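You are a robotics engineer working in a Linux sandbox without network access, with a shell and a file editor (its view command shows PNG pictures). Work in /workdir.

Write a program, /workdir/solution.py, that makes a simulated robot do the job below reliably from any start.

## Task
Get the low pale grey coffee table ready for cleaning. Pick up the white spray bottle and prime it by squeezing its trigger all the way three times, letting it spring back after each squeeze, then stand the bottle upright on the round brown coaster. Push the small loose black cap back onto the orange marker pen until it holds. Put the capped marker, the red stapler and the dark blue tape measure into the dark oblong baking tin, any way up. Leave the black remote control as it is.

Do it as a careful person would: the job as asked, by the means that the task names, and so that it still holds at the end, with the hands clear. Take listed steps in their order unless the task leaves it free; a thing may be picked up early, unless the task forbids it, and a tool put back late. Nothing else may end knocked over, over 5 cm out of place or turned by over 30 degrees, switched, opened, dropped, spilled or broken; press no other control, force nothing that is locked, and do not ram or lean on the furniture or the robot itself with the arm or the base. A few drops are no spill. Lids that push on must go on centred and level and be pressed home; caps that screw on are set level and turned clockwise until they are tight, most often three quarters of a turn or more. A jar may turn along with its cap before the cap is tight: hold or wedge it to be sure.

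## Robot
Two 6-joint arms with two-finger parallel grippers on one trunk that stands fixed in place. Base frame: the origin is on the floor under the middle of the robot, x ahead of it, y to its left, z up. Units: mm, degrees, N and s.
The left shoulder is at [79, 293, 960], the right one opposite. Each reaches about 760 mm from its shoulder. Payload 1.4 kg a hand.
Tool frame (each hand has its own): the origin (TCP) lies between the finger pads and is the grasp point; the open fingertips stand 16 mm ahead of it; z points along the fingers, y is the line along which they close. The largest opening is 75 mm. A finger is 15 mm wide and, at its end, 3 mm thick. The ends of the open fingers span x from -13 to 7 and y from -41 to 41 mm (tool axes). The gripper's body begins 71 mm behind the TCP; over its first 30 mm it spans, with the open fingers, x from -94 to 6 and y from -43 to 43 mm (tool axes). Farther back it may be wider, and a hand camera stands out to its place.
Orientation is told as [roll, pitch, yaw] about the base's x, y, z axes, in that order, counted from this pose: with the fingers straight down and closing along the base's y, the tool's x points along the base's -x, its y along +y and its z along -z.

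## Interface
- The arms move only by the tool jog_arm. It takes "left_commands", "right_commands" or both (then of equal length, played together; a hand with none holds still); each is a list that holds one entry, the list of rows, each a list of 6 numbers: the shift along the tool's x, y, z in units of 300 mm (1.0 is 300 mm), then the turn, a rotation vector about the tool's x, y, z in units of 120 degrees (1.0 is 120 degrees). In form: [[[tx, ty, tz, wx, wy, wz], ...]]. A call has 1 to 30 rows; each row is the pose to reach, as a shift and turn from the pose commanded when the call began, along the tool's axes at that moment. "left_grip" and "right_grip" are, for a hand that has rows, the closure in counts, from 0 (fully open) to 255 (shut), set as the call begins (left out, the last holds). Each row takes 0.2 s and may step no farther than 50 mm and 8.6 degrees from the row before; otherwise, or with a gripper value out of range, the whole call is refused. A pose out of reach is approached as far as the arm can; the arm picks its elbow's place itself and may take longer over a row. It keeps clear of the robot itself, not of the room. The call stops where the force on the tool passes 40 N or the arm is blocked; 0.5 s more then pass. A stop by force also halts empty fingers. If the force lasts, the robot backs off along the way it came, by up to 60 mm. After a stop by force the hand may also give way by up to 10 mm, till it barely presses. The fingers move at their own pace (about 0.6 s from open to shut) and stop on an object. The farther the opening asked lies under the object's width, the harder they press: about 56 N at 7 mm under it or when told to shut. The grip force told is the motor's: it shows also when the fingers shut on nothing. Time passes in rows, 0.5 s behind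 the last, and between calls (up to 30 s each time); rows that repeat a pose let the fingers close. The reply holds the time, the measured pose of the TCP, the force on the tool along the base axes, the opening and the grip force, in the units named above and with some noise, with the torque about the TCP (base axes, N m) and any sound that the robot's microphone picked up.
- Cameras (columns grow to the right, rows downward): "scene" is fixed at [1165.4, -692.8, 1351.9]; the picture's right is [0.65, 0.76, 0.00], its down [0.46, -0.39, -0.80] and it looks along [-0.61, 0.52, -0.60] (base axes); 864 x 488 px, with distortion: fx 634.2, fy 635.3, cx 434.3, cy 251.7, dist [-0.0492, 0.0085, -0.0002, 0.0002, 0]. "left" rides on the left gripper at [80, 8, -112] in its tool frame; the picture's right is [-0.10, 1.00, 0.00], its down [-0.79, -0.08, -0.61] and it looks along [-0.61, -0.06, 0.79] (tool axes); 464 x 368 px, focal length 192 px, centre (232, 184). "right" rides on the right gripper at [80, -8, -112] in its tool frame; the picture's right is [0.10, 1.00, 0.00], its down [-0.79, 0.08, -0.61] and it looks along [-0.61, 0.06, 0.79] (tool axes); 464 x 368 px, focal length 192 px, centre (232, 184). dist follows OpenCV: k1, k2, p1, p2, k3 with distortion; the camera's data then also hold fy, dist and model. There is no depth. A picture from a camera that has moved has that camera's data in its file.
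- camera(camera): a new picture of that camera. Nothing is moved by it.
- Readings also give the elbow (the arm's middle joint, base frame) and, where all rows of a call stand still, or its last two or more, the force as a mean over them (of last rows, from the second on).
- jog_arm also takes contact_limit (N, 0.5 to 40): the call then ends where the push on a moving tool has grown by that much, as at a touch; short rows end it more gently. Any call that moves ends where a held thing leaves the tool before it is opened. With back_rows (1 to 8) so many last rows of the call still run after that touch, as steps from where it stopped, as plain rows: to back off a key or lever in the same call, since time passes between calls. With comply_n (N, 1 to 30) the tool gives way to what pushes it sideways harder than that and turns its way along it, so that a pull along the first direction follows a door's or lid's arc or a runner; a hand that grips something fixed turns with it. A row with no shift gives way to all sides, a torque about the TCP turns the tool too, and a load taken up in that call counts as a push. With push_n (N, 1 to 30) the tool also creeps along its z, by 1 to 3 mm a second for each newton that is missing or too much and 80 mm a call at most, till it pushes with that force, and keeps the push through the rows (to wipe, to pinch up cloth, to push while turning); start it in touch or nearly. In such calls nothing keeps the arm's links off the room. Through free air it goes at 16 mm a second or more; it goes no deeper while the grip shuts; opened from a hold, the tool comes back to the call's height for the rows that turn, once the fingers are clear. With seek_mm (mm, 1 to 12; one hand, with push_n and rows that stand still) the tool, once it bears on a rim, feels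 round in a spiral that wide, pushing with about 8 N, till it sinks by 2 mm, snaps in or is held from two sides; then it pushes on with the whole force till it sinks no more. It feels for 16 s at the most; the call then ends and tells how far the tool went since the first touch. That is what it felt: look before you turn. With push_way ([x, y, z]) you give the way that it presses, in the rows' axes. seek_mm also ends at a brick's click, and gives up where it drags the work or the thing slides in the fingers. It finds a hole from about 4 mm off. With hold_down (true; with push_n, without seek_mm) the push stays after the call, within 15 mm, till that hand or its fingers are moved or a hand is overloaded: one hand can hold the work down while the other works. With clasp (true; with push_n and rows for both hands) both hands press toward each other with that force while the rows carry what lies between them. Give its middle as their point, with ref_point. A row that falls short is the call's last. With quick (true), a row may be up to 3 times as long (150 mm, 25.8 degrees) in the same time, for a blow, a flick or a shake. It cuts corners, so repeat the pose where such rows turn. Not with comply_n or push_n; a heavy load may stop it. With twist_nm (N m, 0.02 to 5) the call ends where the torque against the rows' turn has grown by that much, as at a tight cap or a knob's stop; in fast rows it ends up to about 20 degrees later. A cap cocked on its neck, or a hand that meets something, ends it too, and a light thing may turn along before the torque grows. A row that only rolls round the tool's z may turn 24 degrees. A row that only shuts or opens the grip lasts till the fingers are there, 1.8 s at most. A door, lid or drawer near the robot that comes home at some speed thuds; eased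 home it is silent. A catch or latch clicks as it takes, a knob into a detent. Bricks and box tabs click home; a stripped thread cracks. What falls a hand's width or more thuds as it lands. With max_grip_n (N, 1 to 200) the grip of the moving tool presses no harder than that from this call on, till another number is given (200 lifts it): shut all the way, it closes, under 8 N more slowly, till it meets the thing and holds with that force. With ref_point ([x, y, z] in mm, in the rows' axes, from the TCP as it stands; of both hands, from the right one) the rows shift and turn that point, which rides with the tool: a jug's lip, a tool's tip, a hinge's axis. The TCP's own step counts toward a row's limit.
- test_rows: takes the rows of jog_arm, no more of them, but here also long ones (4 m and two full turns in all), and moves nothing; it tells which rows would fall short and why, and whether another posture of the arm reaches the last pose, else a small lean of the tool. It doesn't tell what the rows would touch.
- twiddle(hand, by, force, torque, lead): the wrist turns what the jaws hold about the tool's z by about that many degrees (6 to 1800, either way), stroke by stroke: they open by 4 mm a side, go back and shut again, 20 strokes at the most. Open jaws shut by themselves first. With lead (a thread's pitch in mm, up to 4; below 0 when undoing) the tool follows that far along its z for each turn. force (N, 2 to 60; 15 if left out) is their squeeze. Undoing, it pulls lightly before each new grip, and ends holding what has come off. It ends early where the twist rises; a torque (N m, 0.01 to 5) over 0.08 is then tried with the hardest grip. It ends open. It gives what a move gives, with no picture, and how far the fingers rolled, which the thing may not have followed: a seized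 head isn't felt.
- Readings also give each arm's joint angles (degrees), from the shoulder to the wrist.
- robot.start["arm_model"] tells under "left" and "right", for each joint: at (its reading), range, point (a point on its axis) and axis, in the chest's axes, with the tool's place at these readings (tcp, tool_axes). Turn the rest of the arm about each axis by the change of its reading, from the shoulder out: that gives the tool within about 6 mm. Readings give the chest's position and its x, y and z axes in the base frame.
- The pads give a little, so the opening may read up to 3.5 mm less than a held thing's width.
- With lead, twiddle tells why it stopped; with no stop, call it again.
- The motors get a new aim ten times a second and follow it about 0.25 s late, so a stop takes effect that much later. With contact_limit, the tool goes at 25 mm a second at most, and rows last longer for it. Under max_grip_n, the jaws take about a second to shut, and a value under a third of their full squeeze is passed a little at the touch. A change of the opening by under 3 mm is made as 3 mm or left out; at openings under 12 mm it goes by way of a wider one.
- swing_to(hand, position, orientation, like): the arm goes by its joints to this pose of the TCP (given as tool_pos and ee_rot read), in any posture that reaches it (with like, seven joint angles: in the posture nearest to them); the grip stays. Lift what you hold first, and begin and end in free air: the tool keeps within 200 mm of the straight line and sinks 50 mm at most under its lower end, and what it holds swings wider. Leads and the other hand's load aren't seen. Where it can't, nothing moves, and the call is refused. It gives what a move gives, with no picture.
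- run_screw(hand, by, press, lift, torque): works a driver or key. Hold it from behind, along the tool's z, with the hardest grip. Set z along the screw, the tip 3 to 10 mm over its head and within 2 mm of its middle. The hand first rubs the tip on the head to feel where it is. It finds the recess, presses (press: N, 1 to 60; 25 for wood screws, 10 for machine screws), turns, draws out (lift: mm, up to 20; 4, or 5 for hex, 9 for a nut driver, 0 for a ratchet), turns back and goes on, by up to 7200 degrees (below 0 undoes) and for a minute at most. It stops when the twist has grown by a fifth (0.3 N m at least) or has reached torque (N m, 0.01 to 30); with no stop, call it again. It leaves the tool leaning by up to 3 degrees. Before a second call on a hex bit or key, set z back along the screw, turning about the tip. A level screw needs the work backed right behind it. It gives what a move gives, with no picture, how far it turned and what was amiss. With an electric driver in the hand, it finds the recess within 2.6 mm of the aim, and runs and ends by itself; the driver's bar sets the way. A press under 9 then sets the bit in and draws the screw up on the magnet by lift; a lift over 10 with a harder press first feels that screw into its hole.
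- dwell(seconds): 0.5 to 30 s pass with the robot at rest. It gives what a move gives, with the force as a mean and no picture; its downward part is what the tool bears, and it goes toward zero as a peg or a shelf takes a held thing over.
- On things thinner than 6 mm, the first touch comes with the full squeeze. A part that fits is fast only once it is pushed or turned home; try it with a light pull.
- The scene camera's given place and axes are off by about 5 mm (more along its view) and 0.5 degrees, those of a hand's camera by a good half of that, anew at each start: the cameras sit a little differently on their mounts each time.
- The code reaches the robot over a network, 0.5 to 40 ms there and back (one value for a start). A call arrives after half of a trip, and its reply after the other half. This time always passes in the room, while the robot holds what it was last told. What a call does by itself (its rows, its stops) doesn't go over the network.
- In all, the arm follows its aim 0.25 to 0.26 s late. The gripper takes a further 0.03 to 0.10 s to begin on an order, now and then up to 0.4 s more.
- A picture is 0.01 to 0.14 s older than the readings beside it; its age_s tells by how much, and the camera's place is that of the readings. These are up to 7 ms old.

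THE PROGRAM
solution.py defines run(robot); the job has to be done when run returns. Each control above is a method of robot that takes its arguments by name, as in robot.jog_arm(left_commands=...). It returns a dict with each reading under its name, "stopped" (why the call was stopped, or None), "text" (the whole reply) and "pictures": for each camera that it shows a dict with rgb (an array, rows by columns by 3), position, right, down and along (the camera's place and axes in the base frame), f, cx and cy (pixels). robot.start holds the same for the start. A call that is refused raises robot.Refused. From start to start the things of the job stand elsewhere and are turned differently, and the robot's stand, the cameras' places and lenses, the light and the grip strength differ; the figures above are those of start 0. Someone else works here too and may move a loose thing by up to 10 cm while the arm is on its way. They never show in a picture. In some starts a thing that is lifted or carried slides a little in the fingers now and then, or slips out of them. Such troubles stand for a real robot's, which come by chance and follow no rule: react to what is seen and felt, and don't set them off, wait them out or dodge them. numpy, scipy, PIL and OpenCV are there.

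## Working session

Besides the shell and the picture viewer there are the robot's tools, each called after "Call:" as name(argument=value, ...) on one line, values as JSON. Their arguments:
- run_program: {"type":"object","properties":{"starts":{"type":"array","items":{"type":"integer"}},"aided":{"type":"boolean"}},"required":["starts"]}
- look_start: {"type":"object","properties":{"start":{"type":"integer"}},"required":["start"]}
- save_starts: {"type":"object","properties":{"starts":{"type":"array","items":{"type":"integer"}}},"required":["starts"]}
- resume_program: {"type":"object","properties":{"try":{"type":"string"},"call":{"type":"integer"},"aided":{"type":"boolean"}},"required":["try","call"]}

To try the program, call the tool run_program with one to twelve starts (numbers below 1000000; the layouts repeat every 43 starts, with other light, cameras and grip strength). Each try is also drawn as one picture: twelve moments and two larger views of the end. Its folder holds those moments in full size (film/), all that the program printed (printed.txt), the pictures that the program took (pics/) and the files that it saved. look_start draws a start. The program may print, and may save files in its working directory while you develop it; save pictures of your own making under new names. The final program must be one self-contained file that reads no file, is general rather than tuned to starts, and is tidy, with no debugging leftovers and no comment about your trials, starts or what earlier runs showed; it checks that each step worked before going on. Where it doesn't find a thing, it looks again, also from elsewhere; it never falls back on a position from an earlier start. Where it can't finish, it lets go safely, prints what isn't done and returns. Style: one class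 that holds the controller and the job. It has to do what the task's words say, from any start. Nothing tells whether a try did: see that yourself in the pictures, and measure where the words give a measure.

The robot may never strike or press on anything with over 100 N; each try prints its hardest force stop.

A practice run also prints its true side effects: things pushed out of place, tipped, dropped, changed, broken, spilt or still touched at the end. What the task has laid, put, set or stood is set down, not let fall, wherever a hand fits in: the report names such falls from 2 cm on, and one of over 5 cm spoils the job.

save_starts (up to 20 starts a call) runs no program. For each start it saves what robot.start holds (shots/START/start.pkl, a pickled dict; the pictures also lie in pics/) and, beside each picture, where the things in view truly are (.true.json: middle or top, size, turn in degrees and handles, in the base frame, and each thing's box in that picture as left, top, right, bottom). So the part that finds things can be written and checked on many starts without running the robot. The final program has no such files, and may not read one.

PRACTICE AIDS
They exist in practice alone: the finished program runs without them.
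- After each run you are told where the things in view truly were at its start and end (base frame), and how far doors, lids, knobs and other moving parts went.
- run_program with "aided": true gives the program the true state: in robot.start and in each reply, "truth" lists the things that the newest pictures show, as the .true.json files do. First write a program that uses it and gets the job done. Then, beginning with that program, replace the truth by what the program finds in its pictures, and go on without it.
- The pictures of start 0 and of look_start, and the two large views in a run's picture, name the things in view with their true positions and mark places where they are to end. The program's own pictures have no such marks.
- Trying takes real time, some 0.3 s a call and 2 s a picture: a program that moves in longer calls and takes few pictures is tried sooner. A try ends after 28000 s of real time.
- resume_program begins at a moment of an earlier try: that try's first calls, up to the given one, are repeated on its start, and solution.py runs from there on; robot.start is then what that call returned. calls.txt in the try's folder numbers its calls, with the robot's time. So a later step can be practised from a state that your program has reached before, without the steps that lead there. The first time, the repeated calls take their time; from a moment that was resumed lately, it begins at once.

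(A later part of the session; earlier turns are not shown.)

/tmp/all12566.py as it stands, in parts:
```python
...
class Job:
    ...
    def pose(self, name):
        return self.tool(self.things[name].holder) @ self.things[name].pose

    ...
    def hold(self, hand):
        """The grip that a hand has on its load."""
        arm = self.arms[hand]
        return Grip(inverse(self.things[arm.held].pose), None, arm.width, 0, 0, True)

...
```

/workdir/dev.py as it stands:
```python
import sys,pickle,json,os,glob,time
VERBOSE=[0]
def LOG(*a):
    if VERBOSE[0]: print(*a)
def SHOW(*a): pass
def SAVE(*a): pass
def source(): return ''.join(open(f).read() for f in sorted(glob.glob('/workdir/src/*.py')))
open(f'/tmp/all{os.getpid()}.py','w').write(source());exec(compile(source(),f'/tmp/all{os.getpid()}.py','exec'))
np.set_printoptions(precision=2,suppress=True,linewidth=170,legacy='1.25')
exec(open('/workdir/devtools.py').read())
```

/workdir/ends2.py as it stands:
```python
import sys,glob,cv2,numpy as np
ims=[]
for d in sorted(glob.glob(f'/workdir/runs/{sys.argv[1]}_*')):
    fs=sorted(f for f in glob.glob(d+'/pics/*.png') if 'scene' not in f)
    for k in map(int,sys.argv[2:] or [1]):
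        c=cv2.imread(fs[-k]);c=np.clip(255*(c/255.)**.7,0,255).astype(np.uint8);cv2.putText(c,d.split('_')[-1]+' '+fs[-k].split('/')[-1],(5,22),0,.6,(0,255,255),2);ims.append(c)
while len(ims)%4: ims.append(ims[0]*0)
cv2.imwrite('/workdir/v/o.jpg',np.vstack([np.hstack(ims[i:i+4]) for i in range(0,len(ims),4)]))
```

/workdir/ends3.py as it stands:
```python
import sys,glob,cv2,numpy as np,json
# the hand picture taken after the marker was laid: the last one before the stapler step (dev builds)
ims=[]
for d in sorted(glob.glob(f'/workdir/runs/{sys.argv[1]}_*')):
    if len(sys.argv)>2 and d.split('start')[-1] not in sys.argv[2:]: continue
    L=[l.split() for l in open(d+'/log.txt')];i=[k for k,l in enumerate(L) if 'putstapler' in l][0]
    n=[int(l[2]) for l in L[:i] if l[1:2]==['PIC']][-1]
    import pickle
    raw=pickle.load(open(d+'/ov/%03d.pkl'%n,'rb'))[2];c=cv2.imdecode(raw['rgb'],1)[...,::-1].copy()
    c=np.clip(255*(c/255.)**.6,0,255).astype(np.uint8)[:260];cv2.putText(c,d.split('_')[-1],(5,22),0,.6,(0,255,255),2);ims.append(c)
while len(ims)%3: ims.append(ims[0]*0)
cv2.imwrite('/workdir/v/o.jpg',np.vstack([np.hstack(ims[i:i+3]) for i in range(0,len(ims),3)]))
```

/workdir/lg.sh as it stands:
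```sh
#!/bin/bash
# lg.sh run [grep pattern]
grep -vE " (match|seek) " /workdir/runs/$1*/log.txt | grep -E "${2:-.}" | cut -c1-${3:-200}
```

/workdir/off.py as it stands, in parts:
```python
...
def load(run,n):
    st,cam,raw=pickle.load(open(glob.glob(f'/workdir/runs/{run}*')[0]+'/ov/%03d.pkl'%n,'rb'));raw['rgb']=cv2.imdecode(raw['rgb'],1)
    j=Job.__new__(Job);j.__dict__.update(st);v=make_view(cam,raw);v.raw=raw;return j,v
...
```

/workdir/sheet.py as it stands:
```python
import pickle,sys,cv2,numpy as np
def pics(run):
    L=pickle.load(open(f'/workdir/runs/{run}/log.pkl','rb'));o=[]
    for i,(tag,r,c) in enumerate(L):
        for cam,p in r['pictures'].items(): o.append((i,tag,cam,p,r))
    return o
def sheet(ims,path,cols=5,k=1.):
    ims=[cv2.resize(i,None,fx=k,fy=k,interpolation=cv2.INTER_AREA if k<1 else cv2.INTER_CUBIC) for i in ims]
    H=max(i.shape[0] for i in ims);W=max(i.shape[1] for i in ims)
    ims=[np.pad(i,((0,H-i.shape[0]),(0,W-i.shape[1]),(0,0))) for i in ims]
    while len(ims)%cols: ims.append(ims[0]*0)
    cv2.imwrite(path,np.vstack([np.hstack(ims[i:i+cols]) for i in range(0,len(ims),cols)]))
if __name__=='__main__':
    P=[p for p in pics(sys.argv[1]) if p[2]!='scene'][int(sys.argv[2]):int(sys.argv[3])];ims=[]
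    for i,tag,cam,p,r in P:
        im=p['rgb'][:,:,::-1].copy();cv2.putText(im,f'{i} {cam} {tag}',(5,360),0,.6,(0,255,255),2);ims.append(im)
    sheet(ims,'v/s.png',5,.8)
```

Call:
run_program(starts=[925,926,927,928,930,931,932,933,934,935,936,937])

```text
start 925: the program ran to its end; ended at 318 s after 279 calls; force stops 0; side effects: none; picture: runs/062_start925/film.png
truly, at the start (base frame, mm): spray bottle middle [649.0, 119.0, 587.0], turned 142.0 degrees; spray bottle trigger middle [678.0, 97.0, 677.0], turned to -0.0 degrees (shut 0.0, open 20.0); coaster middle [602.0, -133.0, 455.0], turned 4.0 degrees; marker pen middle [437.0, -119.0, 459.0], turned 108.0 degrees; loaf tin middle [426.0, 87.0, 487.0], turned -156.0 degrees; stapler middle [287.0, -232.0, 468.0], turned -160.0 degrees; tape measure middle [442.0, 268.0, 485.0], turned 133.0 degrees; coffee table middle [505.0, 182.0, 225.0], turned 0.0 degrees; stapler arm middle [286.0, -232.0, 493.0], turned to -0.0 degrees (shut 0.0, open 9.0); marker cap middle [320.0, -68.0, 467.0], turned 0.0 degrees
truly, at the end (base frame, mm): spray bottle middle [604.0, -137.0, 593.0], turned 128.0 degrees; spray bottle trigger middle [626.0, -166.0, 683.0], turned to -0.0 degrees (shut 0.0, open 20.0); coaster middle [602.0, -133.0, 455.0], turned 4.0 degrees; marker pen middle [391.0, 102.0, 463.0], turned -67.0 degrees; loaf tin middle [426.0, 87.0, 487.0], turned -156.0 degrees; stapler middle [410.0, 67.0, 472.0], turned -155.0 degrees; tape measure middle [497.0, 115.0, 489.0], turned 114.0 degrees
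truly, parts that move: spray bottle trigger turns from 0 (shut) to 20 (open) degrees: -0 at the start, -0 to 20 on the way, -0 at the end; stapler arm turns from 0 (shut) to 9 (open) degrees: -0 at the start, -0 to -0 on the way, -0 at the end
The job is done.

start 926: the program ran to its end; ended at 348 s after 292 calls; force stops 0; side effects: none; picture: runs/062_start926/film.png
truly, at the start (base frame, mm): spray bottle middle [621.0, 6.0, 587.0], turned 106.0 degrees; spray bottle trigger middle [631.0, -30.0, 677.0], turned to -0.0 degrees (shut 0.0, open 20.0); coaster middle [633.0, -153.0, 455.0], turned 102.0 degrees; marker pen middle [419.0, -151.0, 459.0], turned 108.0 degrees; loaf tin middle [449.0, 55.0, 487.0], turned 110.0 degrees; stapler middle [267.0, -281.0, 468.0], turned 31.0 degrees; tape measure middle [277.0, 227.0, 485.0], turned 65.0 degrees; stapler arm middle [268.0, -280.0, 493.0], turned to -0.0 degrees (shut 0.0, open 9.0); marker cap middle [302.0, -100.0, 467.0], turned 0.0 degrees; coffee table middle [487.0, 150.0, 225.0], turned 0.0 degrees; remote control middle [677.0, -300.0, 461.0], turned 60.0 degrees
truly, at the end (base frame, mm): spray bottle middle [636.0, -160.0, 593.0], turned 144.0 degrees; spray bottle trigger middle [666.0, -181.0, 683.0], turned to -0.0 degrees (shut 0.0, open 20.0); coaster middle [633.0, -153.0, 455.0], turned 102.0 degrees; marker pen middle [478.0, 26.0, 463.0], turned -162.0 degrees; loaf tin middle [448.0, 55.0, 487.0], turned 110.0 degrees; stapler middle [444.0, 20.0, 472.0], turned 110.0 degrees; tape measure middle [425.0, 123.0, 489.0], turned 20.0 degrees
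truly, parts that move: spray bottle trigger turns from 0 (shut) to 20 (open) degrees: -0 at the start, -0 to 20 on the way, -0 at the end; stapler arm turns from 0 (shut) to 9 (open) degrees: -0 at the start, -0 to -0 on the way, -0 at the end
The job is done.

start 927: the program ran to its end; ended at 384 s after 319 calls; force stops 0; side effects: none; picture: runs/062_start927/film.png
truly, at the start (base frame, mm): spray bottle middle [518.0, -91.0, 587.0], turned 38.0 degrees; spray bottle trigger middle [489.0, -113.0, 677.0], turned to -0.0 degrees (shut 0.0, open 20.0); coaster middle [545.0, -219.0, 455.0], turned 175.0 degrees; marker pen middle [387.0, -276.0, 459.0], turned 107.0 degrees; loaf tin middle [264.0, -60.0, 487.0], turned 5.0 degrees; stapler middle [348.0, -519.0, 468.0], turned 111.0 degrees; tape measure middle [468.0, 109.0, 485.0], turned 171.0 degrees; marker cap middle [270.0, -225.0, 467.0], turned 0.0 degrees; stapler arm middle [348.0, -518.0, 493.0], turned to -0.0 degrees (shut 0.0, open 9.0); coffee table middle [455.0, 25.0, 225.0], turned 0.0 degrees
truly, at the end (base frame, mm): spray bottle middle [547.0, -217.0, 593.0], turned 0.0 degrees; spray bottle trigger middle [510.0, -217.0, 683.0], turned to -0.0 degrees (shut 0.0, open 20.0); coaster middle [545.0, -219.0, 455.0], turned 175.0 degrees; marker pen middle [243.0, -47.0, 463.0], turned -85.0 degrees; loaf tin middle [264.0, -60.0, 487.0], turned 5.0 degrees; stapler middle [245.0, -77.0, 472.0], turned -173.0 degrees; tape measure middle [342.0, -61.0, 489.0], turned 95.0 degrees
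truly, parts that move: spray bottle trigger turns from 0 (shut) to 20 (open) degrees: -0 at the start, -0 to 20 on the way, -0 at the end; stapler arm turns from 0 (shut) to 9 (open) degrees: -0 at the start, -0 to -0 on the way, -0 at the end
The job is done.

start 928: the program ran to its end; ended at 374 s after 323 calls; force stops 0; side effects: none; picture: runs/062_start928/film.png
truly, at the start (base frame, mm): spray bottle middle [556.0, -97.0, 587.0], turned -92.0 degrees; spray bottle trigger middle [558.0, -60.0, 677.0], turned to -0.0 degrees (shut 0.0, open 20.0); coaster middle [669.0, -154.0, 455.0], turned 136.0 degrees; marker pen middle [495.0, -201.0, 459.0], turned 107.0 degrees; loaf tin middle [367.0, 12.0, 487.0], turned -164.0 degrees; stapler middle [523.0, -444.0, 468.0], turned 83.0 degrees; tape measure middle [390.0, 173.0, 485.0], turned -74.0 degrees; marker cap middle [378.0, -150.0, 467.0], turned 0.0 degrees; stapler arm middle [523.0, -443.0, 493.0], turned to -0.0 degrees (shut 0.0, open 9.0); coffee table middle [563.0, 100.0, 225.0], turned 0.0 degrees
truly, at the end (base frame, mm): spray bottle middle [670.0, -152.0, 593.0], turned -166.0 degrees; spray bottle trigger middle [705.0, -142.0, 683.0], turned to -0.0 degrees (shut 0.0, open 20.0); coaster middle [669.0, -154.0, 455.0], turned 137.0 degrees; marker pen middle [345.0, 19.0, 463.0], turned -74.0 degrees; loaf tin middle [367.0, 12.0, 487.0], turned -164.0 degrees; stapler middle [348.0, -11.0, 472.0], turned -163.0 degrees; tape measure middle [444.0, 27.0, 489.0], turned -73.0 degrees
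truly, parts that move: spray bottle trigger turns from 0 (shut) to 20 (open) degrees: -0 at the start, -0 to 20 on the way, -0 at the end; stapler arm turns from 0 (shut) to 9 (open) degrees: -0 at the start, -0 to -0 on the way, -0 at the end
Mishaps: the pen sits badly in the fingers
The job is done.

start 930: the program ran to its end; ended at 448 s after 405 calls; force stops 0; side effects: none; picture: runs/062_start930/film.png
truly, at the start (base frame, mm): spray bottle middle [524.0, 101.0, 587.0], turned 109.0 degrees; spray bottle trigger middle [535.0, 66.0, 677.0], turned to -0.0 degrees (shut 0.0, open 20.0); coaster middle [599.0, -43.0, 455.0], turned 71.0 degrees; marker pen middle [407.0, -101.0, 459.0], turned 107.0 degrees; loaf tin middle [314.0, 105.0, 487.0], turned 14.0 degrees; stapler middle [489.0, -245.0, 468.0], turned -60.0 degrees; tape measure middle [271.0, 257.0, 485.0], turned 49.0 degrees; stapler arm middle [490.0, -246.0, 493.0], turned to -0.0 degrees (shut 0.0, open 9.0); marker cap middle [290.0, -50.0, 467.0], turned 0.0 degrees; coffee table middle [475.0, 200.0, 225.0], turned 0.0 degrees; remote control middle [665.0, -250.0, 461.0], turned 60.0 degrees
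truly, at the end (base frame, mm): spray bottle middle [604.0, -45.0, 593.0], turned 144.0 degrees; spray bottle trigger middle [633.0, -67.0, 683.0], turned to -0.0 degrees (shut 0.0, open 20.0); coaster middle [599.0, -43.0, 455.0], turned 71.0 degrees; marker pen middle [292.0, 120.0, 463.0], turned -75.0 degrees; loaf tin middle [314.0, 105.0, 487.0], turned 14.0 degrees; stapler middle [297.0, 79.0, 472.0], turned -165.0 degrees; tape measure middle [393.0, 117.0, 489.0], turned -76.0 degrees
truly, parts that move: spray bottle trigger turns from 0 (shut) to 20 (open) degrees: -0 at the start, -0 to 20 on the way, -0 at the end; stapler arm turns from 0 (shut) to 9 (open) degrees: -0 at the start, -0 to 0.1 on the way, -0 at the end
Mishaps: the pen sits badly in the fingers; the tin is out of reach
The job is done.

start 931: the program ran to its end; ended at 453 s after 387 calls; force stops 0; side effects: none; picture: runs/062_start931/film.png
truly, at the start (base frame, mm): spray bottle middle [517.0, -154.0, 587.0], turned 61.0 degrees; spray bottle trigger middle [499.0, -186.0, 677.0], turned to -0.0 degrees (shut 0.0, open 20.0); coaster middle [615.0, -310.0, 455.0], turned -123.0 degrees; marker pen middle [387.0, -351.0, 459.0], turned 107.0 degrees; loaf tin middle [290.0, -181.0, 487.0], turned -18.0 degrees; stapler middle [210.0, -507.0, 468.0], turned 61.0 degrees; tape measure middle [376.0, -31.0, 485.0], turned 160.0 degrees; marker cap middle [270.0, -300.0, 467.0], turned 0.0 degrees; stapler arm middle [211.0, -506.0, 493.0], turned to -0.0 degrees (shut 0.0, open 9.0)
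truly, at the end (base frame, mm): spray bottle middle [620.0, -309.0, 593.0], turned 24.0 degrees; spray bottle trigger middle [586.0, -323.0, 683.0], turned to -0.0 degrees (shut 0.0, open 20.0); coaster middle [615.0, -310.0, 455.0], turned -123.0 degrees; marker pen middle [284.0, -156.0, 463.0], turned -108.0 degrees; loaf tin middle [290.0, -181.0, 487.0], turned -18.0 degrees; stapler middle [267.0, -188.0, 472.0], turned 162.0 degrees; tape measure middle [365.0, -203.0, 489.0], turned -108.0 degrees
truly, parts that move: spray bottle trigger turns from 0 (shut) to 20 (open) degrees: -0 at the start, -0 to 20 on the way, -0 at the end; stapler arm turns from 0 (shut) to 9 (open) degrees: -0 at the start, -0 to -0 on the way, -0 at the end
The job is done.

start 932: the program ran to its end; ended at 378 s after 330 calls; force stops 0; side effects: none; picture: runs/062_start932/film.png
truly, at the start (base frame, mm): spray bottle middle [578.0, 273.0, 587.0], turned 173.0 degrees; spray bottle trigger middle [615.0, 268.0, 677.0], turned to -0.0 degrees (shut 0.0, open 20.0); coaster middle [645.0, 52.0, 455.0], turned 107.0 degrees; marker pen middle [437.0, -8.0, 459.0], turned 107.0 degrees; loaf tin middle [368.0, 186.0, 487.0], turned -178.0 degrees; stapler middle [477.0, -167.0, 468.0], turned 127.0 degrees; tape measure middle [354.0, 366.0, 485.0], turned 58.0 degrees; marker cap middle [320.0, 43.0, 467.0], turned 0.0 degrees; stapler arm middle [476.0, -166.0, 493.0], turned to -0.0 degrees (shut 0.0, open 9.0); coffee table middle [505.0, 293.0, 225.0], turned 0.0 degrees
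truly, at the end (base frame, mm): spray bottle middle [644.0, 51.0, 593.0], turned 114.0 degrees; spray bottle trigger middle [659.0, 18.0, 683.0], turned to -0.0 degrees (shut 0.0, open 20.0); coaster middle [645.0, 52.0, 455.0], turned 107.0 degrees; marker pen middle [403.0, 159.0, 463.0], turned 94.0 degrees; loaf tin middle [380.0, 187.0, 487.0], turned -177.0 degrees; stapler middle [401.0, 199.0, 472.0], turned -174.0 degrees; tape measure middle [297.0, 174.0, 489.0], turned -86.0 degrees; stapler arm middle [400.0, 199.0, 497.0], turned to -0.0 degrees (shut 0.0, open 9.0)
truly, parts that move: spray bottle trigger turns from 0 (shut) to 20 (open) degrees: -0 at the start, -0 to 20 on the way, -0 at the end; stapler arm turns from 0 (shut) to 9 (open) degrees: -0 at the start, -0 to 0.6 on the way, -0 at the end
The job is done.

start 933: the program ran to its end; ended at 398 s after 345 calls; force stops 0; side effects: none; picture: runs/062_start933/film.png
truly, at the start (base frame, mm): spray bottle middle [620.0, 46.0, 587.0], turned -89.0 degrees; spray bottle trigger middle [620.0, 83.0, 677.0], turned to -0.0 degrees (shut 0.0, open 20.0); coaster middle [614.0, -105.0, 455.0], turned 49.0 degrees; marker pen middle [471.0, -101.0, 459.0], turned 107.0 degrees; loaf tin middle [411.0, 147.0, 487.0], turned 93.0 degrees; stapler middle [315.0, -226.0, 468.0], turned -25.0 degrees; tape measure middle [534.0, 169.0, 485.0], turned -173.0 degrees; stapler arm middle [316.0, -227.0, 493.0], turned to -0.0 degrees (shut 0.0, open 9.0); marker cap middle [354.0, -50.0, 467.0], turned 0.0 degrees; coffee table middle [539.0, 200.0, 225.0], turned 0.0 degrees
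truly, at the end (base frame, mm): spray bottle middle [616.0, -104.0, 593.0], turned 148.0 degrees; spray bottle trigger middle [647.0, -124.0, 683.0], turned to -0.0 degrees (shut 0.0, open 20.0); coaster middle [614.0, -105.0, 455.0], turned 49.0 degrees; marker pen middle [395.0, 114.0, 463.0], turned 2.0 degrees; loaf tin middle [411.0, 147.0, 487.0], turned 93.0 degrees; stapler middle [423.0, 117.0, 472.0], turned 92.0 degrees; tape measure middle [411.0, 222.0, 489.0], turned -177.0 degrees
truly, parts that move: spray bottle trigger turns from 0 (shut) to 20 (open) degrees: -0 at the start, -0 to 20 on the way, -0 at the end; stapler arm turns from 0 (shut) to 9 (open) degrees: -0 at the start, -0 to 0.1 on the way, -0 at the end
The job is done.

start 934: the program ran to its end; ended at 348 s after 314 calls; force stops 0; side effects: none; picture: runs/062_start934/film.png
truly, at the start (base frame, mm): spray bottle middle [504.0, 474.0, 587.0], turned 124.0 degrees; spray bottle trigger middle [524.0, 443.0, 677.0], turned to -0.0 degrees (shut 0.0, open 20.0); coaster middle [662.0, 321.0, 455.0], turned -150.0 degrees; marker pen middle [516.0, 172.0, 459.0], turned 153.0 degrees; loaf tin middle [363.0, 275.0, 487.0], turned -143.0 degrees; stapler middle [497.0, -62.0, 468.0], turned 176.0 degrees; tape measure middle [350.0, 474.0, 485.0], turned -97.0 degrees; marker cap middle [397.0, 126.0, 467.0], turned 45.0 degrees; stapler arm middle [496.0, -61.0, 493.0], turned to -0.0 degrees (shut 0.0, open 9.0)
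truly, at the end (base frame, mm): spray bottle middle [660.0, 324.0, 593.0], turned 157.0 degrees; spray bottle trigger middle [694.0, 310.0, 683.0], turned to -0.0 degrees (shut 0.0, open 20.0); coaster middle [662.0, 321.0, 455.0], turned -150.0 degrees; marker pen middle [342.0, 279.0, 463.0], turned -63.0 degrees; loaf tin middle [363.0, 275.0, 487.0], turned -143.0 degrees; stapler middle [355.0, 250.0, 472.0], turned -143.0 degrees; tape measure middle [427.0, 319.0, 489.0], turned 128.0 degrees; coffee table middle [351.0, 433.0, 225.0], turned 45.0 degrees; stapler arm middle [353.0, 249.0, 497.0], turned to -0.0 degrees (shut 0.0, open 9.0)
truly, parts that move: spray bottle trigger turns from 0 (shut) to 20 (open) degrees: -0 at the start, -0 to 20 on the way, -0 at the end; stapler arm turns from 0 (shut) to 9 (open) degrees: -0 at the start, -0 to 0.2 on the way, -0 at the end
The job is done.

start 935: the program ran to its end; ended at 449 s after 393 calls; force stops 0; side effects: none; picture: runs/062_start935/film.png
truly, at the start (base frame, mm): spray bottle middle [379.0, -64.0, 587.0], turned 115.0 degrees; spray bottle trigger middle [394.0, -98.0, 677.0], turned to -0.0 degrees (shut 0.0, open 20.0); coaster middle [258.0, 73.0, 455.0], turned -70.0 degrees; marker pen middle [535.0, 151.0, 459.0], turned -72.0 degrees; loaf tin middle [592.0, -20.0, 487.0], turned 180.0 degrees; stapler middle [459.0, 355.0, 468.0], turned -119.0 degrees; tape measure middle [520.0, -269.0, 485.0], turned 110.0 degrees; coffee table middle [467.0, -150.0, 225.0], turned 180.0 degrees; stapler arm middle [459.0, 354.0, 493.0], turned to -0.0 degrees (shut 0.0, open 9.0); remote control middle [277.0, 300.0, 461.0], turned -120.0 degrees; marker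 cap middle [652.0, 100.0, 467.0], turned 180.0 degrees
truly, at the end (base frame, mm): spray bottle middle [261.0, 71.0, 593.0], turned -43.0 degrees; spray bottle trigger middle [234.0, 96.0, 683.0], turned to -0.0 degrees (shut 0.0, open 20.0); coaster middle [258.0, 73.0, 455.0], turned -70.0 degrees; marker pen middle [613.0, 2.0, 463.0], turned -88.0 degrees; loaf tin middle [592.0, -20.0, 487.0], turned 180.0 degrees; stapler middle [612.0, -45.0, 472.0], turned -180.0 degrees; tape measure middle [519.0, -13.0, 489.0], turned -92.0 degrees; remote control middle [277.0, 300.0, 461.0], turned -120.0 degrees
truly, parts that move: spray bottle trigger turns from 0 (shut) to 20 (open) degrees: -0 at the start, -0 to 20 on the way, -0 at the end; stapler arm turns from 0 (shut) to 9 (open) degrees: -0 at the start, -0 to -0 on the way, -0 at the end
The job is done.

start 936: the program ran to its end; ended at 389 s after 355 calls; force stops 0; side effects: none; picture: runs/062_start936/film.png
truly, at the start (base frame, mm): spray bottle middle [537.0, 22.0, 587.0], turned -115.0 degrees; spray bottle trigger middle [552.0, 56.0, 677.0], turned to -0.0 degrees (shut 0.0, open 20.0); coaster middle [604.0, -177.0, 455.0], turned 34.0 degrees; marker pen middle [437.0, -188.0, 459.0], turned 107.0 degrees; loaf tin middle [341.0, -1.0, 487.0], turned -5.0 degrees; stapler middle [373.0, -379.0, 468.0], turned 57.0 degrees; tape measure middle [434.0, 262.0, 485.0], turned 109.0 degrees; stapler arm middle [374.0, -378.0, 493.0], turned to -0.0 degrees (shut 0.0, open 9.0); marker cap middle [320.0, -137.0, 467.0], turned 0.0 degrees
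truly, at the end (base frame, mm): spray bottle middle [605.0, -173.0, 593.0], turned 150.0 degrees; spray bottle trigger middle [636.0, -192.0, 683.0], turned to -0.0 degrees (shut 0.0, open 20.0); coaster middle [604.0, -177.0, 455.0], turned 34.0 degrees; marker pen middle [329.0, 13.0, 463.0], turned 83.0 degrees; loaf tin middle [341.0, -1.0, 487.0], turned -6.0 degrees; stapler middle [315.0, -12.0, 472.0], turned -6.0 degrees; tape measure middle [417.0, -14.0, 489.0], turned 85.0 degrees
truly, parts that move: spray bottle trigger turns from 0 (shut) to 20 (open) degrees: -0 at the start, -0 to 20 on the way, -0 at the end; stapler arm turns from 0 (shut) to 9 (open) degrees: -0 at the start, -0 to -0 on the way, -0 at the end
Mishaps: the pen sits badly in the fingers; the stapler slipped from the fingers
The job is done.

start 937: the program ran to its end; ended at 378 s after 332 calls; force stops 0; side effects: none; picture: runs/062_start937/film.png
truly, at the start (base frame, mm): spray bottle middle [605.0, 98.0, 587.0], turned -98.0 degrees; spray bottle trigger middle [610.0, 135.0, 677.0], turned to -0.0 degrees (shut 0.0, open 20.0); coaster middle [602.0, -52.0, 455.0], turned 91.0 degrees; marker pen middle [362.0, -101.0, 459.0], turned 107.0 degrees; loaf tin middle [275.0, 111.0, 487.0], turned -1.0 degrees; stapler middle [377.0, -235.0, 468.0], turned 11.0 degrees; tape measure middle [301.0, 234.0, 485.0], turned 100.0 degrees; stapler arm middle [378.0, -235.0, 493.0], turned to -0.0 degrees (shut 0.0, open 9.0); coffee table middle [430.0, 200.0, 225.0], turned 0.0 degrees; marker cap middle [245.0, -50.0, 467.0], turned 0.0 degrees; remote control middle [620.0, -250.0, 461.0], turned 60.0 degrees
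truly, at the end (base frame, mm): spray bottle middle [607.0, -59.0, 593.0], turned -46.0 degrees; spray bottle trigger middle [582.0, -33.0, 683.0], turned to -0.0 degrees (shut 0.0, open 20.0); coaster middle [602.0, -52.0, 455.0], turned 91.0 degrees; marker pen middle [247.0, 127.0, 463.0], turned 88.0 degrees; loaf tin middle [276.0, 109.0, 487.0], turned -2.0 degrees; stapler middle [247.0, 96.0, 472.0], turned -3.0 degrees; tape measure middle [352.0, 104.0, 489.0], turned 89.0 degrees
truly, parts that move: spray bottle trigger turns from 0 (shut) to 20 (open) degrees: -0 at the start, -0 to 20 on the way, -0 at the end; stapler arm turns from 0 (shut) to 9 (open) degrees: -0 at the start, -0 to -0 on the way, -0 at the end
The job is done.
```

```bash
cd /workdir && python ends2.py 062 1 && cp v/o.jpg v/o1.jpg && python ends3.py 062 && for s in 925 926 927 928 930 931 932 933 934 935 936 937; do echo "$s: $(./lg.sh 062_start$s 'outcome|TROUBLE|BUG' 90 | sed 's/\[(.*//' | tr -s ' ' | tr '\n' ';')"; done; ./lg.sh 062_start932 "take|lay|corner|CHECK|STOP" 170
```

```text
925:  35.2 outcome 61 8;
926:  36.0 outcome 53 7; 36.0 outcome 57 8;
927:  37.2 outcome 55 8; 37.2 outcome 54 8; 37.2 outcome 54 8; 37.2 outcome 54 8; 37.2 outcome 58 8;
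928:  36.1 outcome 63 8; 175.9 TROUBLE the pen sits badly in the fingers ;
930:  34.5 outcome 61 8; 185.1 TROUBLE the pen sits badly in the fingers ; 351.5 TROUBLE the tin is out of reach ;
931:  36.5 outcome 45 7; 36.5 outcome 54 8; 36.5 outcome 52 8; 36.5 outcome 51 8; 36.5 outcome 52 8;
932:  36.2 outcome 59 8;
933:  36.0 outcome 64 8;
934:  35.4 outcome 55 8; 35.4 outcome 53 8; 35.4 outcome 57 8;
935:  36.1 outcome 61 8;
936:  34.7 outcome 61 8; 174.8 TROUBLE the pen sits badly in the fingers ; 318.8 TROUBLE the stapler slipped from the fingers ;
937:  35.3 outcome 61 8;
  36.2 CHECKPOINT primebottle call 41
  78.3 take bottle left off [ 0.06  0.15  0.01 -0.35  0.04  1.13] grip [-154.    0.   93.    0.    0.  254.]
 128.6 CHECKPOINT standbottle call 105
 141.0 lay bottle left off [ 0.   -0.39  0.07 -2.88  1.01 -0.48]
 146.5 CHECKPOINT cappen call 124
 166.6 take pen right off [ 0.22 -0.14 -0.09 -1.71  0.92 -3.31] grip [  0.  80.   0. -12.   0. -35.]
 185.0 take cap left off [ 0.65  0.33 -0.07  1.52 -2.7  -0.7 ] grip [146.  84. -26.   0.   0.  10.]
 208.6 CHECKPOINT faced call 178
 245.3 CHECKPOINT putmarker call 219
 245.3 corners [[4.6, 3.3, 1.6], [4.6, 3.1, 1.6], [4.7, 2.9, 1.6], [5.0, 2.8, 1.6]]
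 245.3 relay marker 2.87
 269.6 lay marker right off [-0.06 -0.1   0.01  0.11  1.17  1.72]
 290.3 take marker left off [ 0.02 -0.21 -0.33 -0.58  0.93 -1.36] grip [  0.  80.   0. -12.   0.   0.]
 303.2 lay marker left off [ 0.21  0.04 -0.14 -3.46 -0.95  0.76]
 307.6 CHECKPOINT putstapler call 265
 307.6 corners [[3.4, inf], [8.7, inf], [3.0, 1.6], [inf, 1.6]]
 319.6 take stapler left off [-0.14  0.1   0.02 -0.03  1.67 -0.94] grip [-166.    0.   70.   25.    0.   40.]
 335.2 lay stapler left off [ -1.24  -2.42  -0.84 -10.22  -0.45   2.42]
 339.6 CHECKPOINT puttape call 294
 339.6 corners [[inf], [inf], [1.6], [1.6]]
 351.9 take tape left off [-0.15  0.05 -0.03  0.49  1.45 -0.56] grip [  0. 180.   0.   0.   0.  44.]
 369.4 lay tape left off [ 0.43  1.24 -0.13  0.1  -0.69 -6.46]
 373.8 CHECKPOINT leavebottle call 327
```

View /workdir/v/o1.jpg

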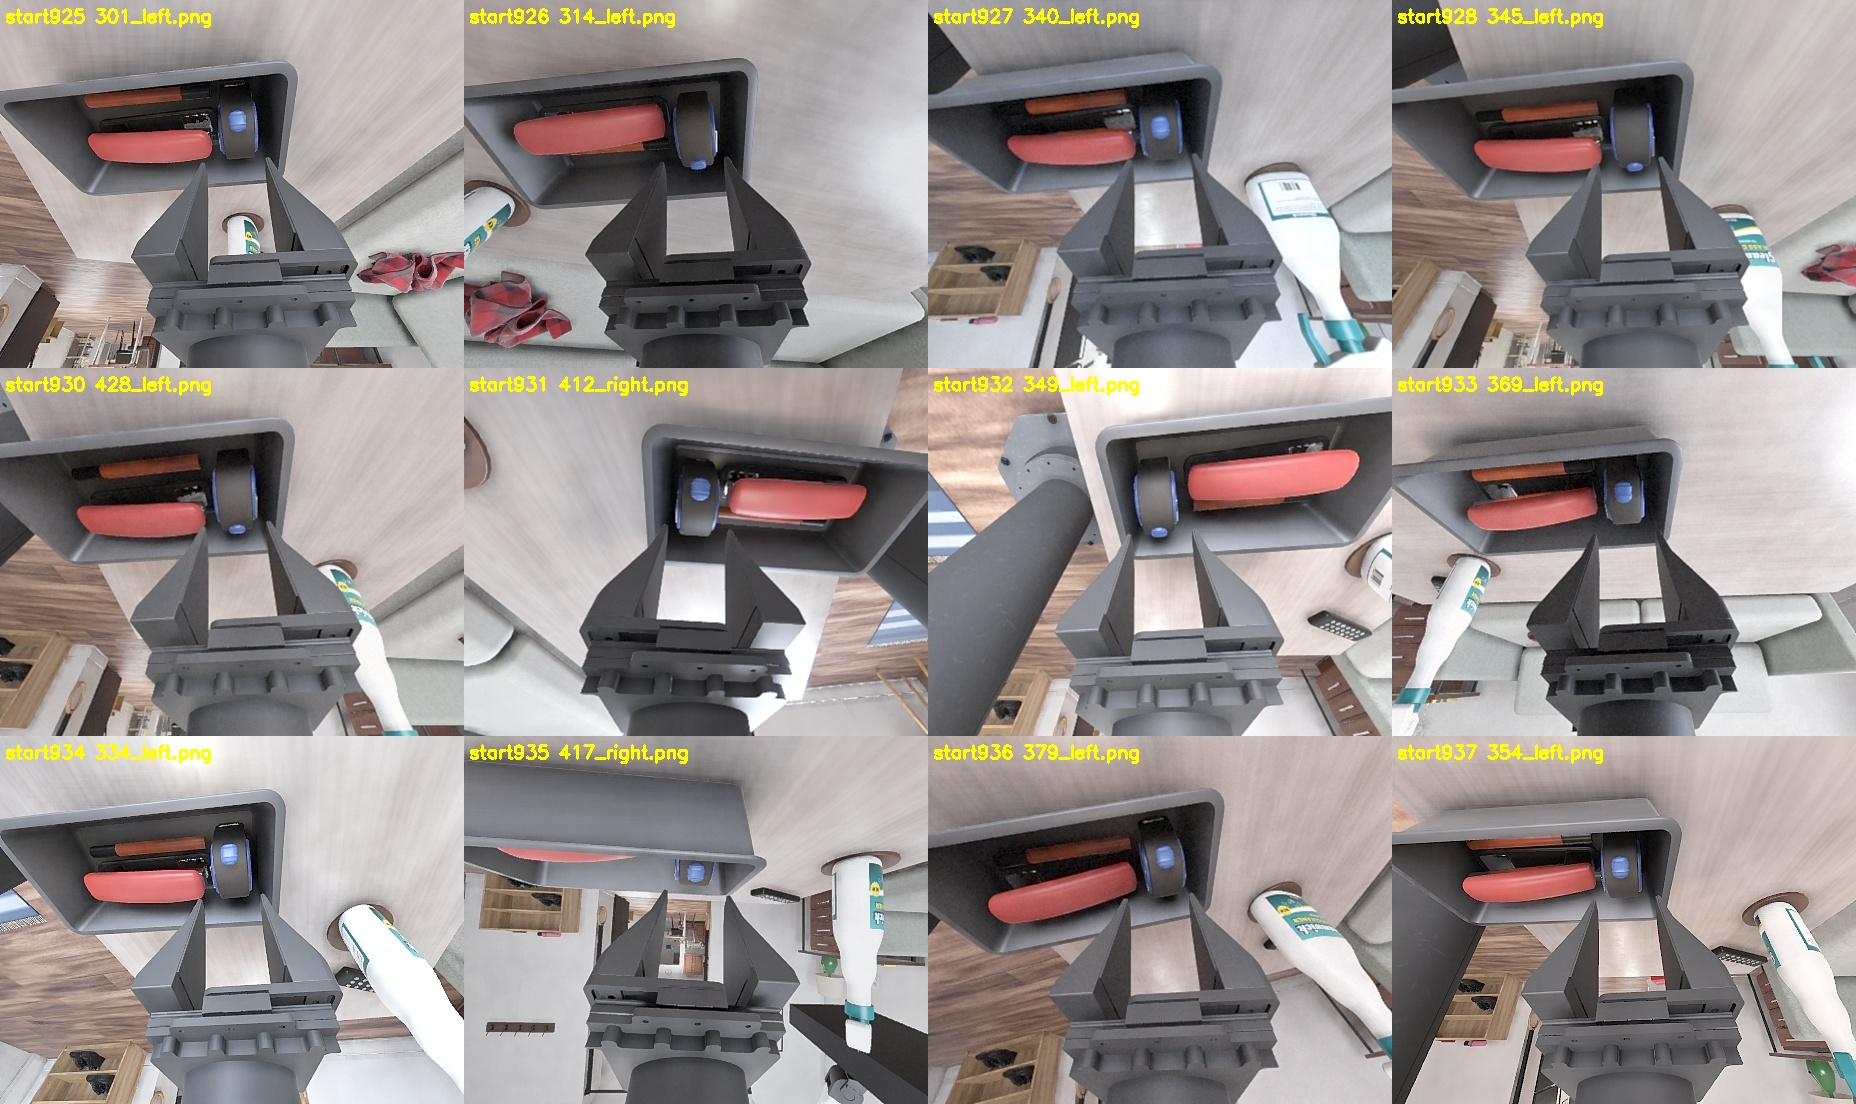

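```bash
cd /workdir && for r in 061_start907 062_start928 062_start930 062_start936; do echo == $r; ./lg.sh $r "take (pen|cap)|ready|relay|TROUBLE|lay |nib fl|pivot|width" 130 | sed -n '/ready cap/,$p' | head -24; done
```

```text
== 061_start907
 174.4 ready cap 0.0
 174.4 ready pen 1.88
 174.4 ready cap 0.25
 174.4 ready pen 1.88
 191.3 take pen right off [-0.08 -0.06 -0.08  0.85 -0.49 -0.57] grip [  0.  80.   0. -12.   0. -35.]
 192.6 width 12.8 13.6 51.7
 194.5 ready cap 0.25
 214.7 take cap left off [-0.16  0.12  0.03  0.41  0.36 -0.67] grip [157.  65. -28.   0.   0.  10.]
 216.4 width 13.1 14 51.4
 218.3 TROUBLE the pen sits badly in the fingers [('cap_pen', 2407), ('fetch_pen_and_cap', 2204)]
 218.3 relay pen 1.49
 231.0 lay pen right off [-0.45  0.12  0.05  1.82  0.79  0.14]
 235.1 ready pen 0.35
 235.1 ready pen 0.35
 251.5 take pen right off [-0.27 -0.2  -0.07 -1.22  2.52 -2.16] grip [-127.    0. -127.  -11.    0.  -35.]
 252.8 width 12.8 13.6 52.4
 305.9 relay marker 2.98
 329.2 lay marker right off [ 0.62 -0.05 -0.15  0.87 -0.83  0.78]
 333.5 ready marker 1.76
 351.1 width 12.6 13.6 52.0
 366.7 lay marker left off [ 0.07 -0.61 -0.3  -5.47 -1.13  1.95]
 371.0 ready stapler 7.69
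 388.6 width 35.2 35.5 52.6
 395.3 pivot stapler 0 (69.28166424404935, 89.99999999999999)
== 062_start928
 139.4 ready cap 0.0
 139.4 ready pen 1.88
 139.4 ready cap 7.94
 139.4 ready pen 1.88
 154.7 take pen right off [-0.06  0.06  0.16  0.71 -0.65 -1.81] grip [  0.  80.   0. -12.   0. -35.]
 155.8 width 12.7 13.6 55.8
 157.8 ready cap 8.0
 172.1 take cap left off [ 0.17  0.3  -0.4   0.36  0.24 -0.3 ] grip [ 89. 116. -31.   0.   0.  10.]
 173.8 width 13.6 14 55.8
 175.9 TROUBLE the pen sits badly in the fingers [('cap_pen', 2407), ('fetch_pen_and_cap', 2204)]
 175.9 relay pen 1.29
 195.2 lay pen right off [ 0.43  0.16 -0.23  0.93 -0.32  1.22]
 199.7 ready pen 0.35
 199.7 ready pen 0.35
 218.3 take pen right off [ 0.01  0.05 -0.19 -0.27 -1.05 -2.68] grip [-127.    0. -127.  -11.    0.  -35.]
 219.4 width 12.7 13.6 55.7
 293.1 lay marker right off [ 0.16  0.4  -0.13  1.75  0.37  0.67]
 298.4 ready stapler 3.46
 313.0 width 35.0 35.5 55.9
 327.2 lay stapler right off [-0.02  0.03 -0.49 -2.58  1.23  0.09]
 331.6 ready tape 3.09
 352.1 width 31.6 31 55.4
 360.3 pivot tape 0 (56.84922851002355, 89.99999999999999)
 365.7 lay tape left off [-0.14 -0.06  0.25 -4.72  1.89 -1.57]
== 062_start930
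 139.4 ready cap 0.0
 139.4 ready pen 1.85
 139.4 ready cap 0.51
 139.4 ready pen 1.85
 161.2 take pen right off [ 0.07  0.33 -0.05  2.46 -1.07  0.02] grip [  0.  90.   0. -11.   0. -35.]
 162.3 width 12.9 13.6 56.7
 164.2 ready cap 0.5
 181.8 take cap left off [ 0.39 -0.02  0.01  1.79 -1.92 -0.77] grip [161.  43. -43.   0.   0.  10.]
 183.1 width 13.7 14 56.3
 185.1 TROUBLE the pen sits badly in the fingers [('cap_pen', 2407), ('fetch_pen_and_cap', 2204)]
 185.1 relay pen 1.4
 199.6 lay pen right off [-0.34  0.06  0.17 -0.97  0.33  0.96]
 204.0 ready pen 0.33
 204.0 ready pen 0.33
 218.9 take pen right off [ 0.2  -0.41  0.05  1.62 -0.62 -0.93] grip [-103.    0. -147.  -12.    0.  -22.]
 220.2 width 12.9 13.6 56.0
 268.6 relay marker 2.72
 292.1 lay marker right off [ 0.37 -0.09  0.23 -0.7   0.93  0.75]
 296.4 ready marker 1.84
 313.0 width 12.5 13.6 56.0
 328.2 lay marker left off [-0.62 -0.01  0.1  -1.57 -0.14 -0.09]
 332.5 ready stapler 6.19
 349.4 width 35.1 35.5 56.1
 351.5 TROUBLE the tin is out of reach [('<lambda>', 2566), ('stow', 2493)]
== 062_start936
 136.3 ready cap 0.0
 136.3 ready pen 1.85
 136.3 ready cap 7.47
 136.3 ready pen 1.85
 150.3 take pen right off [-0.03 -0.13  0.34  1.8  -1.16  0.15] grip [  0.  90.   0. -11.   0. -35.]
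 151.4 width 12.7 13.6 49.7
 153.4 ready cap 7.42
 171.7 take cap left off [ 0.17  0.08 -0.06  0.49 -0.26  0.09] grip [110. 110. -30.   0.   0.  10.]
 172.9 width 13.1 14 50.4
 174.8 TROUBLE the pen sits badly in the fingers [('cap_pen', 2407), ('fetch_pen_and_cap', 2204)]
 174.8 relay pen 1.2
 188.4 lay pen right off [ 0.36  0.21  0.03  0.53 -0.54  0.36]
 192.8 ready pen 0.33
 192.8 ready pen 0.33
 211.5 take pen right off [-0.01 -0.21 -0.05  1.09  0.68 -0.77] grip [-103.    0. -147.  -12.    0.  -22.]
 212.7 width 12.9 13.6 49.8
 292.4 pivot marker 0.07 (12.543151835147496, 8.999999999999496)
 297.8 lay marker right off [ 0.05  0.16  0.11 -1.31  1.38  0.68]
 302.1 ready stapler 2.3
 316.4 width 35.1 35.5 49.4
 318.8 TROUBLE the stapler slipped from the fingers [('<lambda>', 2566), ('stow', 2490), ('fetch', 1944), ('take', 1818), ('glide'
 320.4 ready stapler 2.3
 332.7 width 35.3 35.5 50.0
 344.9 lay stapler right off [ 0.28  0.85  0.17  2.37  3.57 -8.71]
```

```bash
cd /workdir && cat > t_sit.py <<'E'
from off import *
for r in ('061_start907','062_start928','062_start930','062_start936'):
    L=[l.split() for l in open(f'runs/{r}/log.txt')]
    i=[k for k,l in enumerate(L) if l[1:3]==['take','pen']][0];z=[k for k,l in enumerate(L) if 'badly' in l][0]
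    print(r,' '.join(L[i]))
    for l in L[i:z+40]:
        if l[1:2]==['PIC']:
            j,v=load(r,int(l[2]));t=j.things['pen']
            if t.holder: print('  ',l[0],l[2],l[3],j.hold(t.holder).pose[2].round(2))
E
timeout 200 python t_sit.py
```

```text
061_start907 191.3 take pen right off [-0.08 -0.06 -0.08 0.85 -0.49 -0.57] grip [ 0. 80. 0. -12. 0. -35.]
   194.5 45 right [ -0.98   0.     0.17 -34.07]
   205.0 46 left [ -0.98   0.     0.19 -31.68]
   205.0 47 scene [ -0.98   0.     0.19 -31.68]
   207.0 48 left [ -0.98   0.     0.19 -31.68]
   207.0 49 scene [ -0.98   0.     0.19 -31.68]
   218.3 50 left [ -0.98   0.     0.19 -31.68]
   218.3 51 scene [ -0.98   0.     0.19 -31.68]
062_start928 154.7 take pen right off [-0.06 0.06 0.16 0.71 -0.65 -1.81] grip [ 0. 80. 0. -12. 0. -35.]
   157.8 37 right [ -0.98  -0.     0.17 -33.98]
   166.3 38 left [ -0.98  -0.01   0.17 -31.54]
   166.3 39 scene [ -0.99  -0.01   0.17 -32.33]
   168.4 40 left [ -0.99  -0.01   0.17 -32.09]
   168.4 41 scene [ -0.99  -0.01   0.17 -32.08]
   175.9 42 left [ -0.99  -0.01   0.17 -32.1 ]
   175.9 43 scene [ -0.99  -0.01   0.17 -31.97]
062_start930 161.2 take pen right off [ 0.07 0.33 -0.05 2.46 -1.07 0.02] grip [ 0. 90. 0. -11. 0. -35.]
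   164.2 37 right [ -1.     0.     0.01 -32.54]
   176.4 38 left [ -1.    -0.     0.01 -31.94]
   176.4 39 scene [ -1.    -0.     0.01 -31.93]
   178.3 40 left [ -1.    -0.     0.01 -31.94]
   178.3 41 scene [ -1.    -0.     0.01 -31.93]
   185.1 42 left [ -1.    -0.     0.01 -31.93]
   185.1 43 scene [ -1.    -0.     0.01 -31.93]
   196.0 44 scene [ -1.     0.    -0.01 -33.86]
   196.0 45 right [ -1.     0.    -0.01 -33.86]
062_start936 150.3 take pen right off [-0.03 -0.13 0.34 1.8 -1.16 0.15] grip [ 0. 90. 0. -11. 0. -35.]
   153.4 37 right [ -1.    -0.01  -0.   -33.2 ]
   164.0 38 left [ -1.    -0.01   0.   -30.54]
   164.0 39 scene [ -1.    -0.01  -0.   -31.3 ]
   165.8 40 left [ -1.    -0.01  -0.   -31.3 ]
   165.8 41 scene [ -1.    -0.01  -0.   -31.35]
   174.8 42 left [ -1.    -0.01  -0.   -31.35]
   174.8 43 scene [ -1.    -0.01  -0.   -31.4 ]
   185.0 44 scene [ -1.    -0.01  -0.   -31.4 ]
```

```bash
cd /workdir && cat build.py && python build.py final && awk 'length>100' solution.py; grep -n "LOG\|SHOW\|CHECK\|SAVE\|#DEV\|open(\|pickle\|json\|truth\|traceback" solution.py; grep -n "^class \|^import\|^from\|print(" solution.py; python -m pyflakes solution.py 2>&1 | head; python - <<'E'
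import ast,re,collections
s=open('/workdir/solution.py').read();t=ast.parse(s)
words=collections.Counter(re.findall(r'\w+',s))
for n in ast.walk(t):
    if isinstance(n,ast.FunctionDef):
        if words[n.name]<2: print('unused def',n.name)
        st={x.id for x in ast.walk(n) if isinstance(x,ast.Name) and isinstance(x.ctx,ast.Store)};ld={x.id for x in ast.walk(n) if isinstance(x,ast.Name) and isinstance(x.ctx,ast.Load)}
        if st-ld-{'_'}: print('unused var',n.name,st-ld)
        ar={a.arg for a in n.args.args}-ld-{'self','_'}
        if ar: print('unused arg',n.name,ar)
for n in t.body:
    if isinstance(n,ast.Assign):
        for x in ast.walk(n.targets[0]):
            if isinstance(x,ast.Name) and words[x.id]<2: print('unused const',x.id)
E
grep -n "#" solution.py | cut -c1-130
```

```text
import sys,glob,re
src=''.join(open(f).read() for f in sorted(glob.glob('/workdir/src/*.py')))
if len(sys.argv)>1 and sys.argv[1]=='final':
    out=''.join(l for l in src.splitlines(True) if '#DEV' not in l).rstrip()+'\n'
else:
    out=src+'\n\n'+open('/workdir/devtools.py').read()+open('/workdir/hooks.py').read()+'install()\n'+(open(sys.argv[1]).read() if len(sys.argv)>1 else '')
open('/workdir/solution.py','w').write(out);compile(out,'solution.py','exec');print(len(out.splitlines()),'lines')
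2545 lines
4:from these fits where the things are and how far the arms' readings are off.
9:import functools
10:import heapq
11:import itertools
12:from collections import namedtuple
13:from types import SimpleNamespace
15:import cv2
16:import numpy as np
17:from scipy.ndimage import maximum_filter, minimum_filter
18:from scipy.spatial import ConvexHull
19:from scipy.spatial.transform import Rotation
891:class Job:
2540:            print("Mishaps:", "; ".join(dict.fromkeys(self.troubles)))
2541:        print("Not done: " + "; ".join(undone) if undone else "The job is done.")
python3.13: No module named pyflakes
unused def __init__
21:# Lengths are in mm, angles in degrees. A pose is a 4 x 4 matrix; a twist is a
22:# small motion in a pose's own axes: rotation vector first, then shift.
120:# The arms. Joints: base yaw, shoulder, elbow and wrist pitch, wrist yaw, roll.
129:STIFFNESS = np.array([80, 80, 80, 10, 10, 10]) * 1000 * RAD  # N mm a degree
217:# Shapes are lists of convex parts. A standing thing has its origin under its
218:# middle; the pen and the cap have theirs in the middle, with z toward the tip.
320:MOUTH = 43.5  # where the cap's mouth sits on the pen
321:THICKNESS = 14  # of pen and cap
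331:# The tin's foot fades into its shadow, so only the edge of its mouth is fitted.
333:WEIGHTS = {"bottle": 8, "stapler": 2.4, "tape": 2.2}  # N
338:# The ways a thing can rest on the table, the usual one first.
368:# The robot: parts in the axes of the link that carries them; 6 is the tool.
398:# A grip has a tool's pose in a thing's axes, as it holds and as it comes in. If
399:# it comes in askew, the closing fingers turn the thing. One that isn't firm only
400:# serves to bring a thing nearer. For each way that a thing rests, PADS tells
401:# where the pads go (x, y, height), the hand's headings, the width and a cost.
416:# A stapler on its side is taken at the hinge, where the fingers can't work it.
424:# The ways to come in: how far askew, how far leaning to a side, the spare
425:# opening, and how far the fingers stay short. The crooked ones are for long reaches.
471:# The hand that works the trigger comes from either side, with its camera up.
475:SQUEEZED = 51  # the opening with the trigger home, at the most
476:PINCH_FORCE = 35  # N
478:# As a rake the pen slants down with either end, and passes over the origin.
484:RAKE_GAP = 14  # between pen and cap as a stroke begins
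486:# Where the things go in the tin (x, y, yaw), so that all three have room.
521:# Pictures: the outlines of the shapes are laid on colour maps and fitted to edges.
639:    # Shading on the pen is stronger than its outline, except in hue.
697:            # The seventh unknown is how much blur widens the whole outline.
832:# What is known of the room and the robot, and how far it is trusted.
843:# For each base: from how high a thing is set down on it, and from how high without a check.
845:CENTRED, ON_COASTER = 14, 28  # how far the bottle may be off the middle of the coaster
847:FIRST_PUSH, MOST_PUSH = 3, 30  # N
848:ENTERED = 3.5  # how far short of home the cap reads, at most, once the pen's nose is in
911:    # Where everything is. One Kalman filter holds the errors of the robot's
912:    # readings and the places of the things, on the table or in a hand.
1014:        # What lies behind a thing matters only if the thing has no strong colour.
1030:            return None  # Its mouth is seen edge-on.
1094:        # The tin seldom shows whole, as a search needs it; a looser fit follows a nudge.
1143:    # Moving the arms.
1216:            if stopped:  # A stop voids the commanded poses of both arms.
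1440:    # Looking.
1581:            self.things[name].handled = True  # It may have been knocked over.
1590:    # Planning. A purpose is a function that tells what it costs to do a step with
1591:    # a hand and a grip, after checking so many ways of doing it against the
1592:    # obstacles (with 0, by reach alone). What can't be done costs infinitely much.
1706:    # Taking and laying down.
1774:        # Fingers that close too high flick a low thing away, so they rather touch the table.
1818:        # A base that is found in its place time after time merely doesn't show from here.
1922:    # The bottle: one hand holds its head, the other pinches trigger and collar.
2063:    # The pen: one hand holds its butt, the other the cap, and they meet in the air.
2347:                break  # The cap has slipped past the pen's nose.
2373:            # Pictures tell least along the view of the cap's hand, so a retry aims off that way.
2382:                # Pictures don't show which end of a fallen cap is open.
2395:    # The tin.
2443:            # What fell over the tin and shows nowhere else lies in it.
2461:    # The job.
2530:            # A second round makes up for failed steps; those still done return at once.
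```

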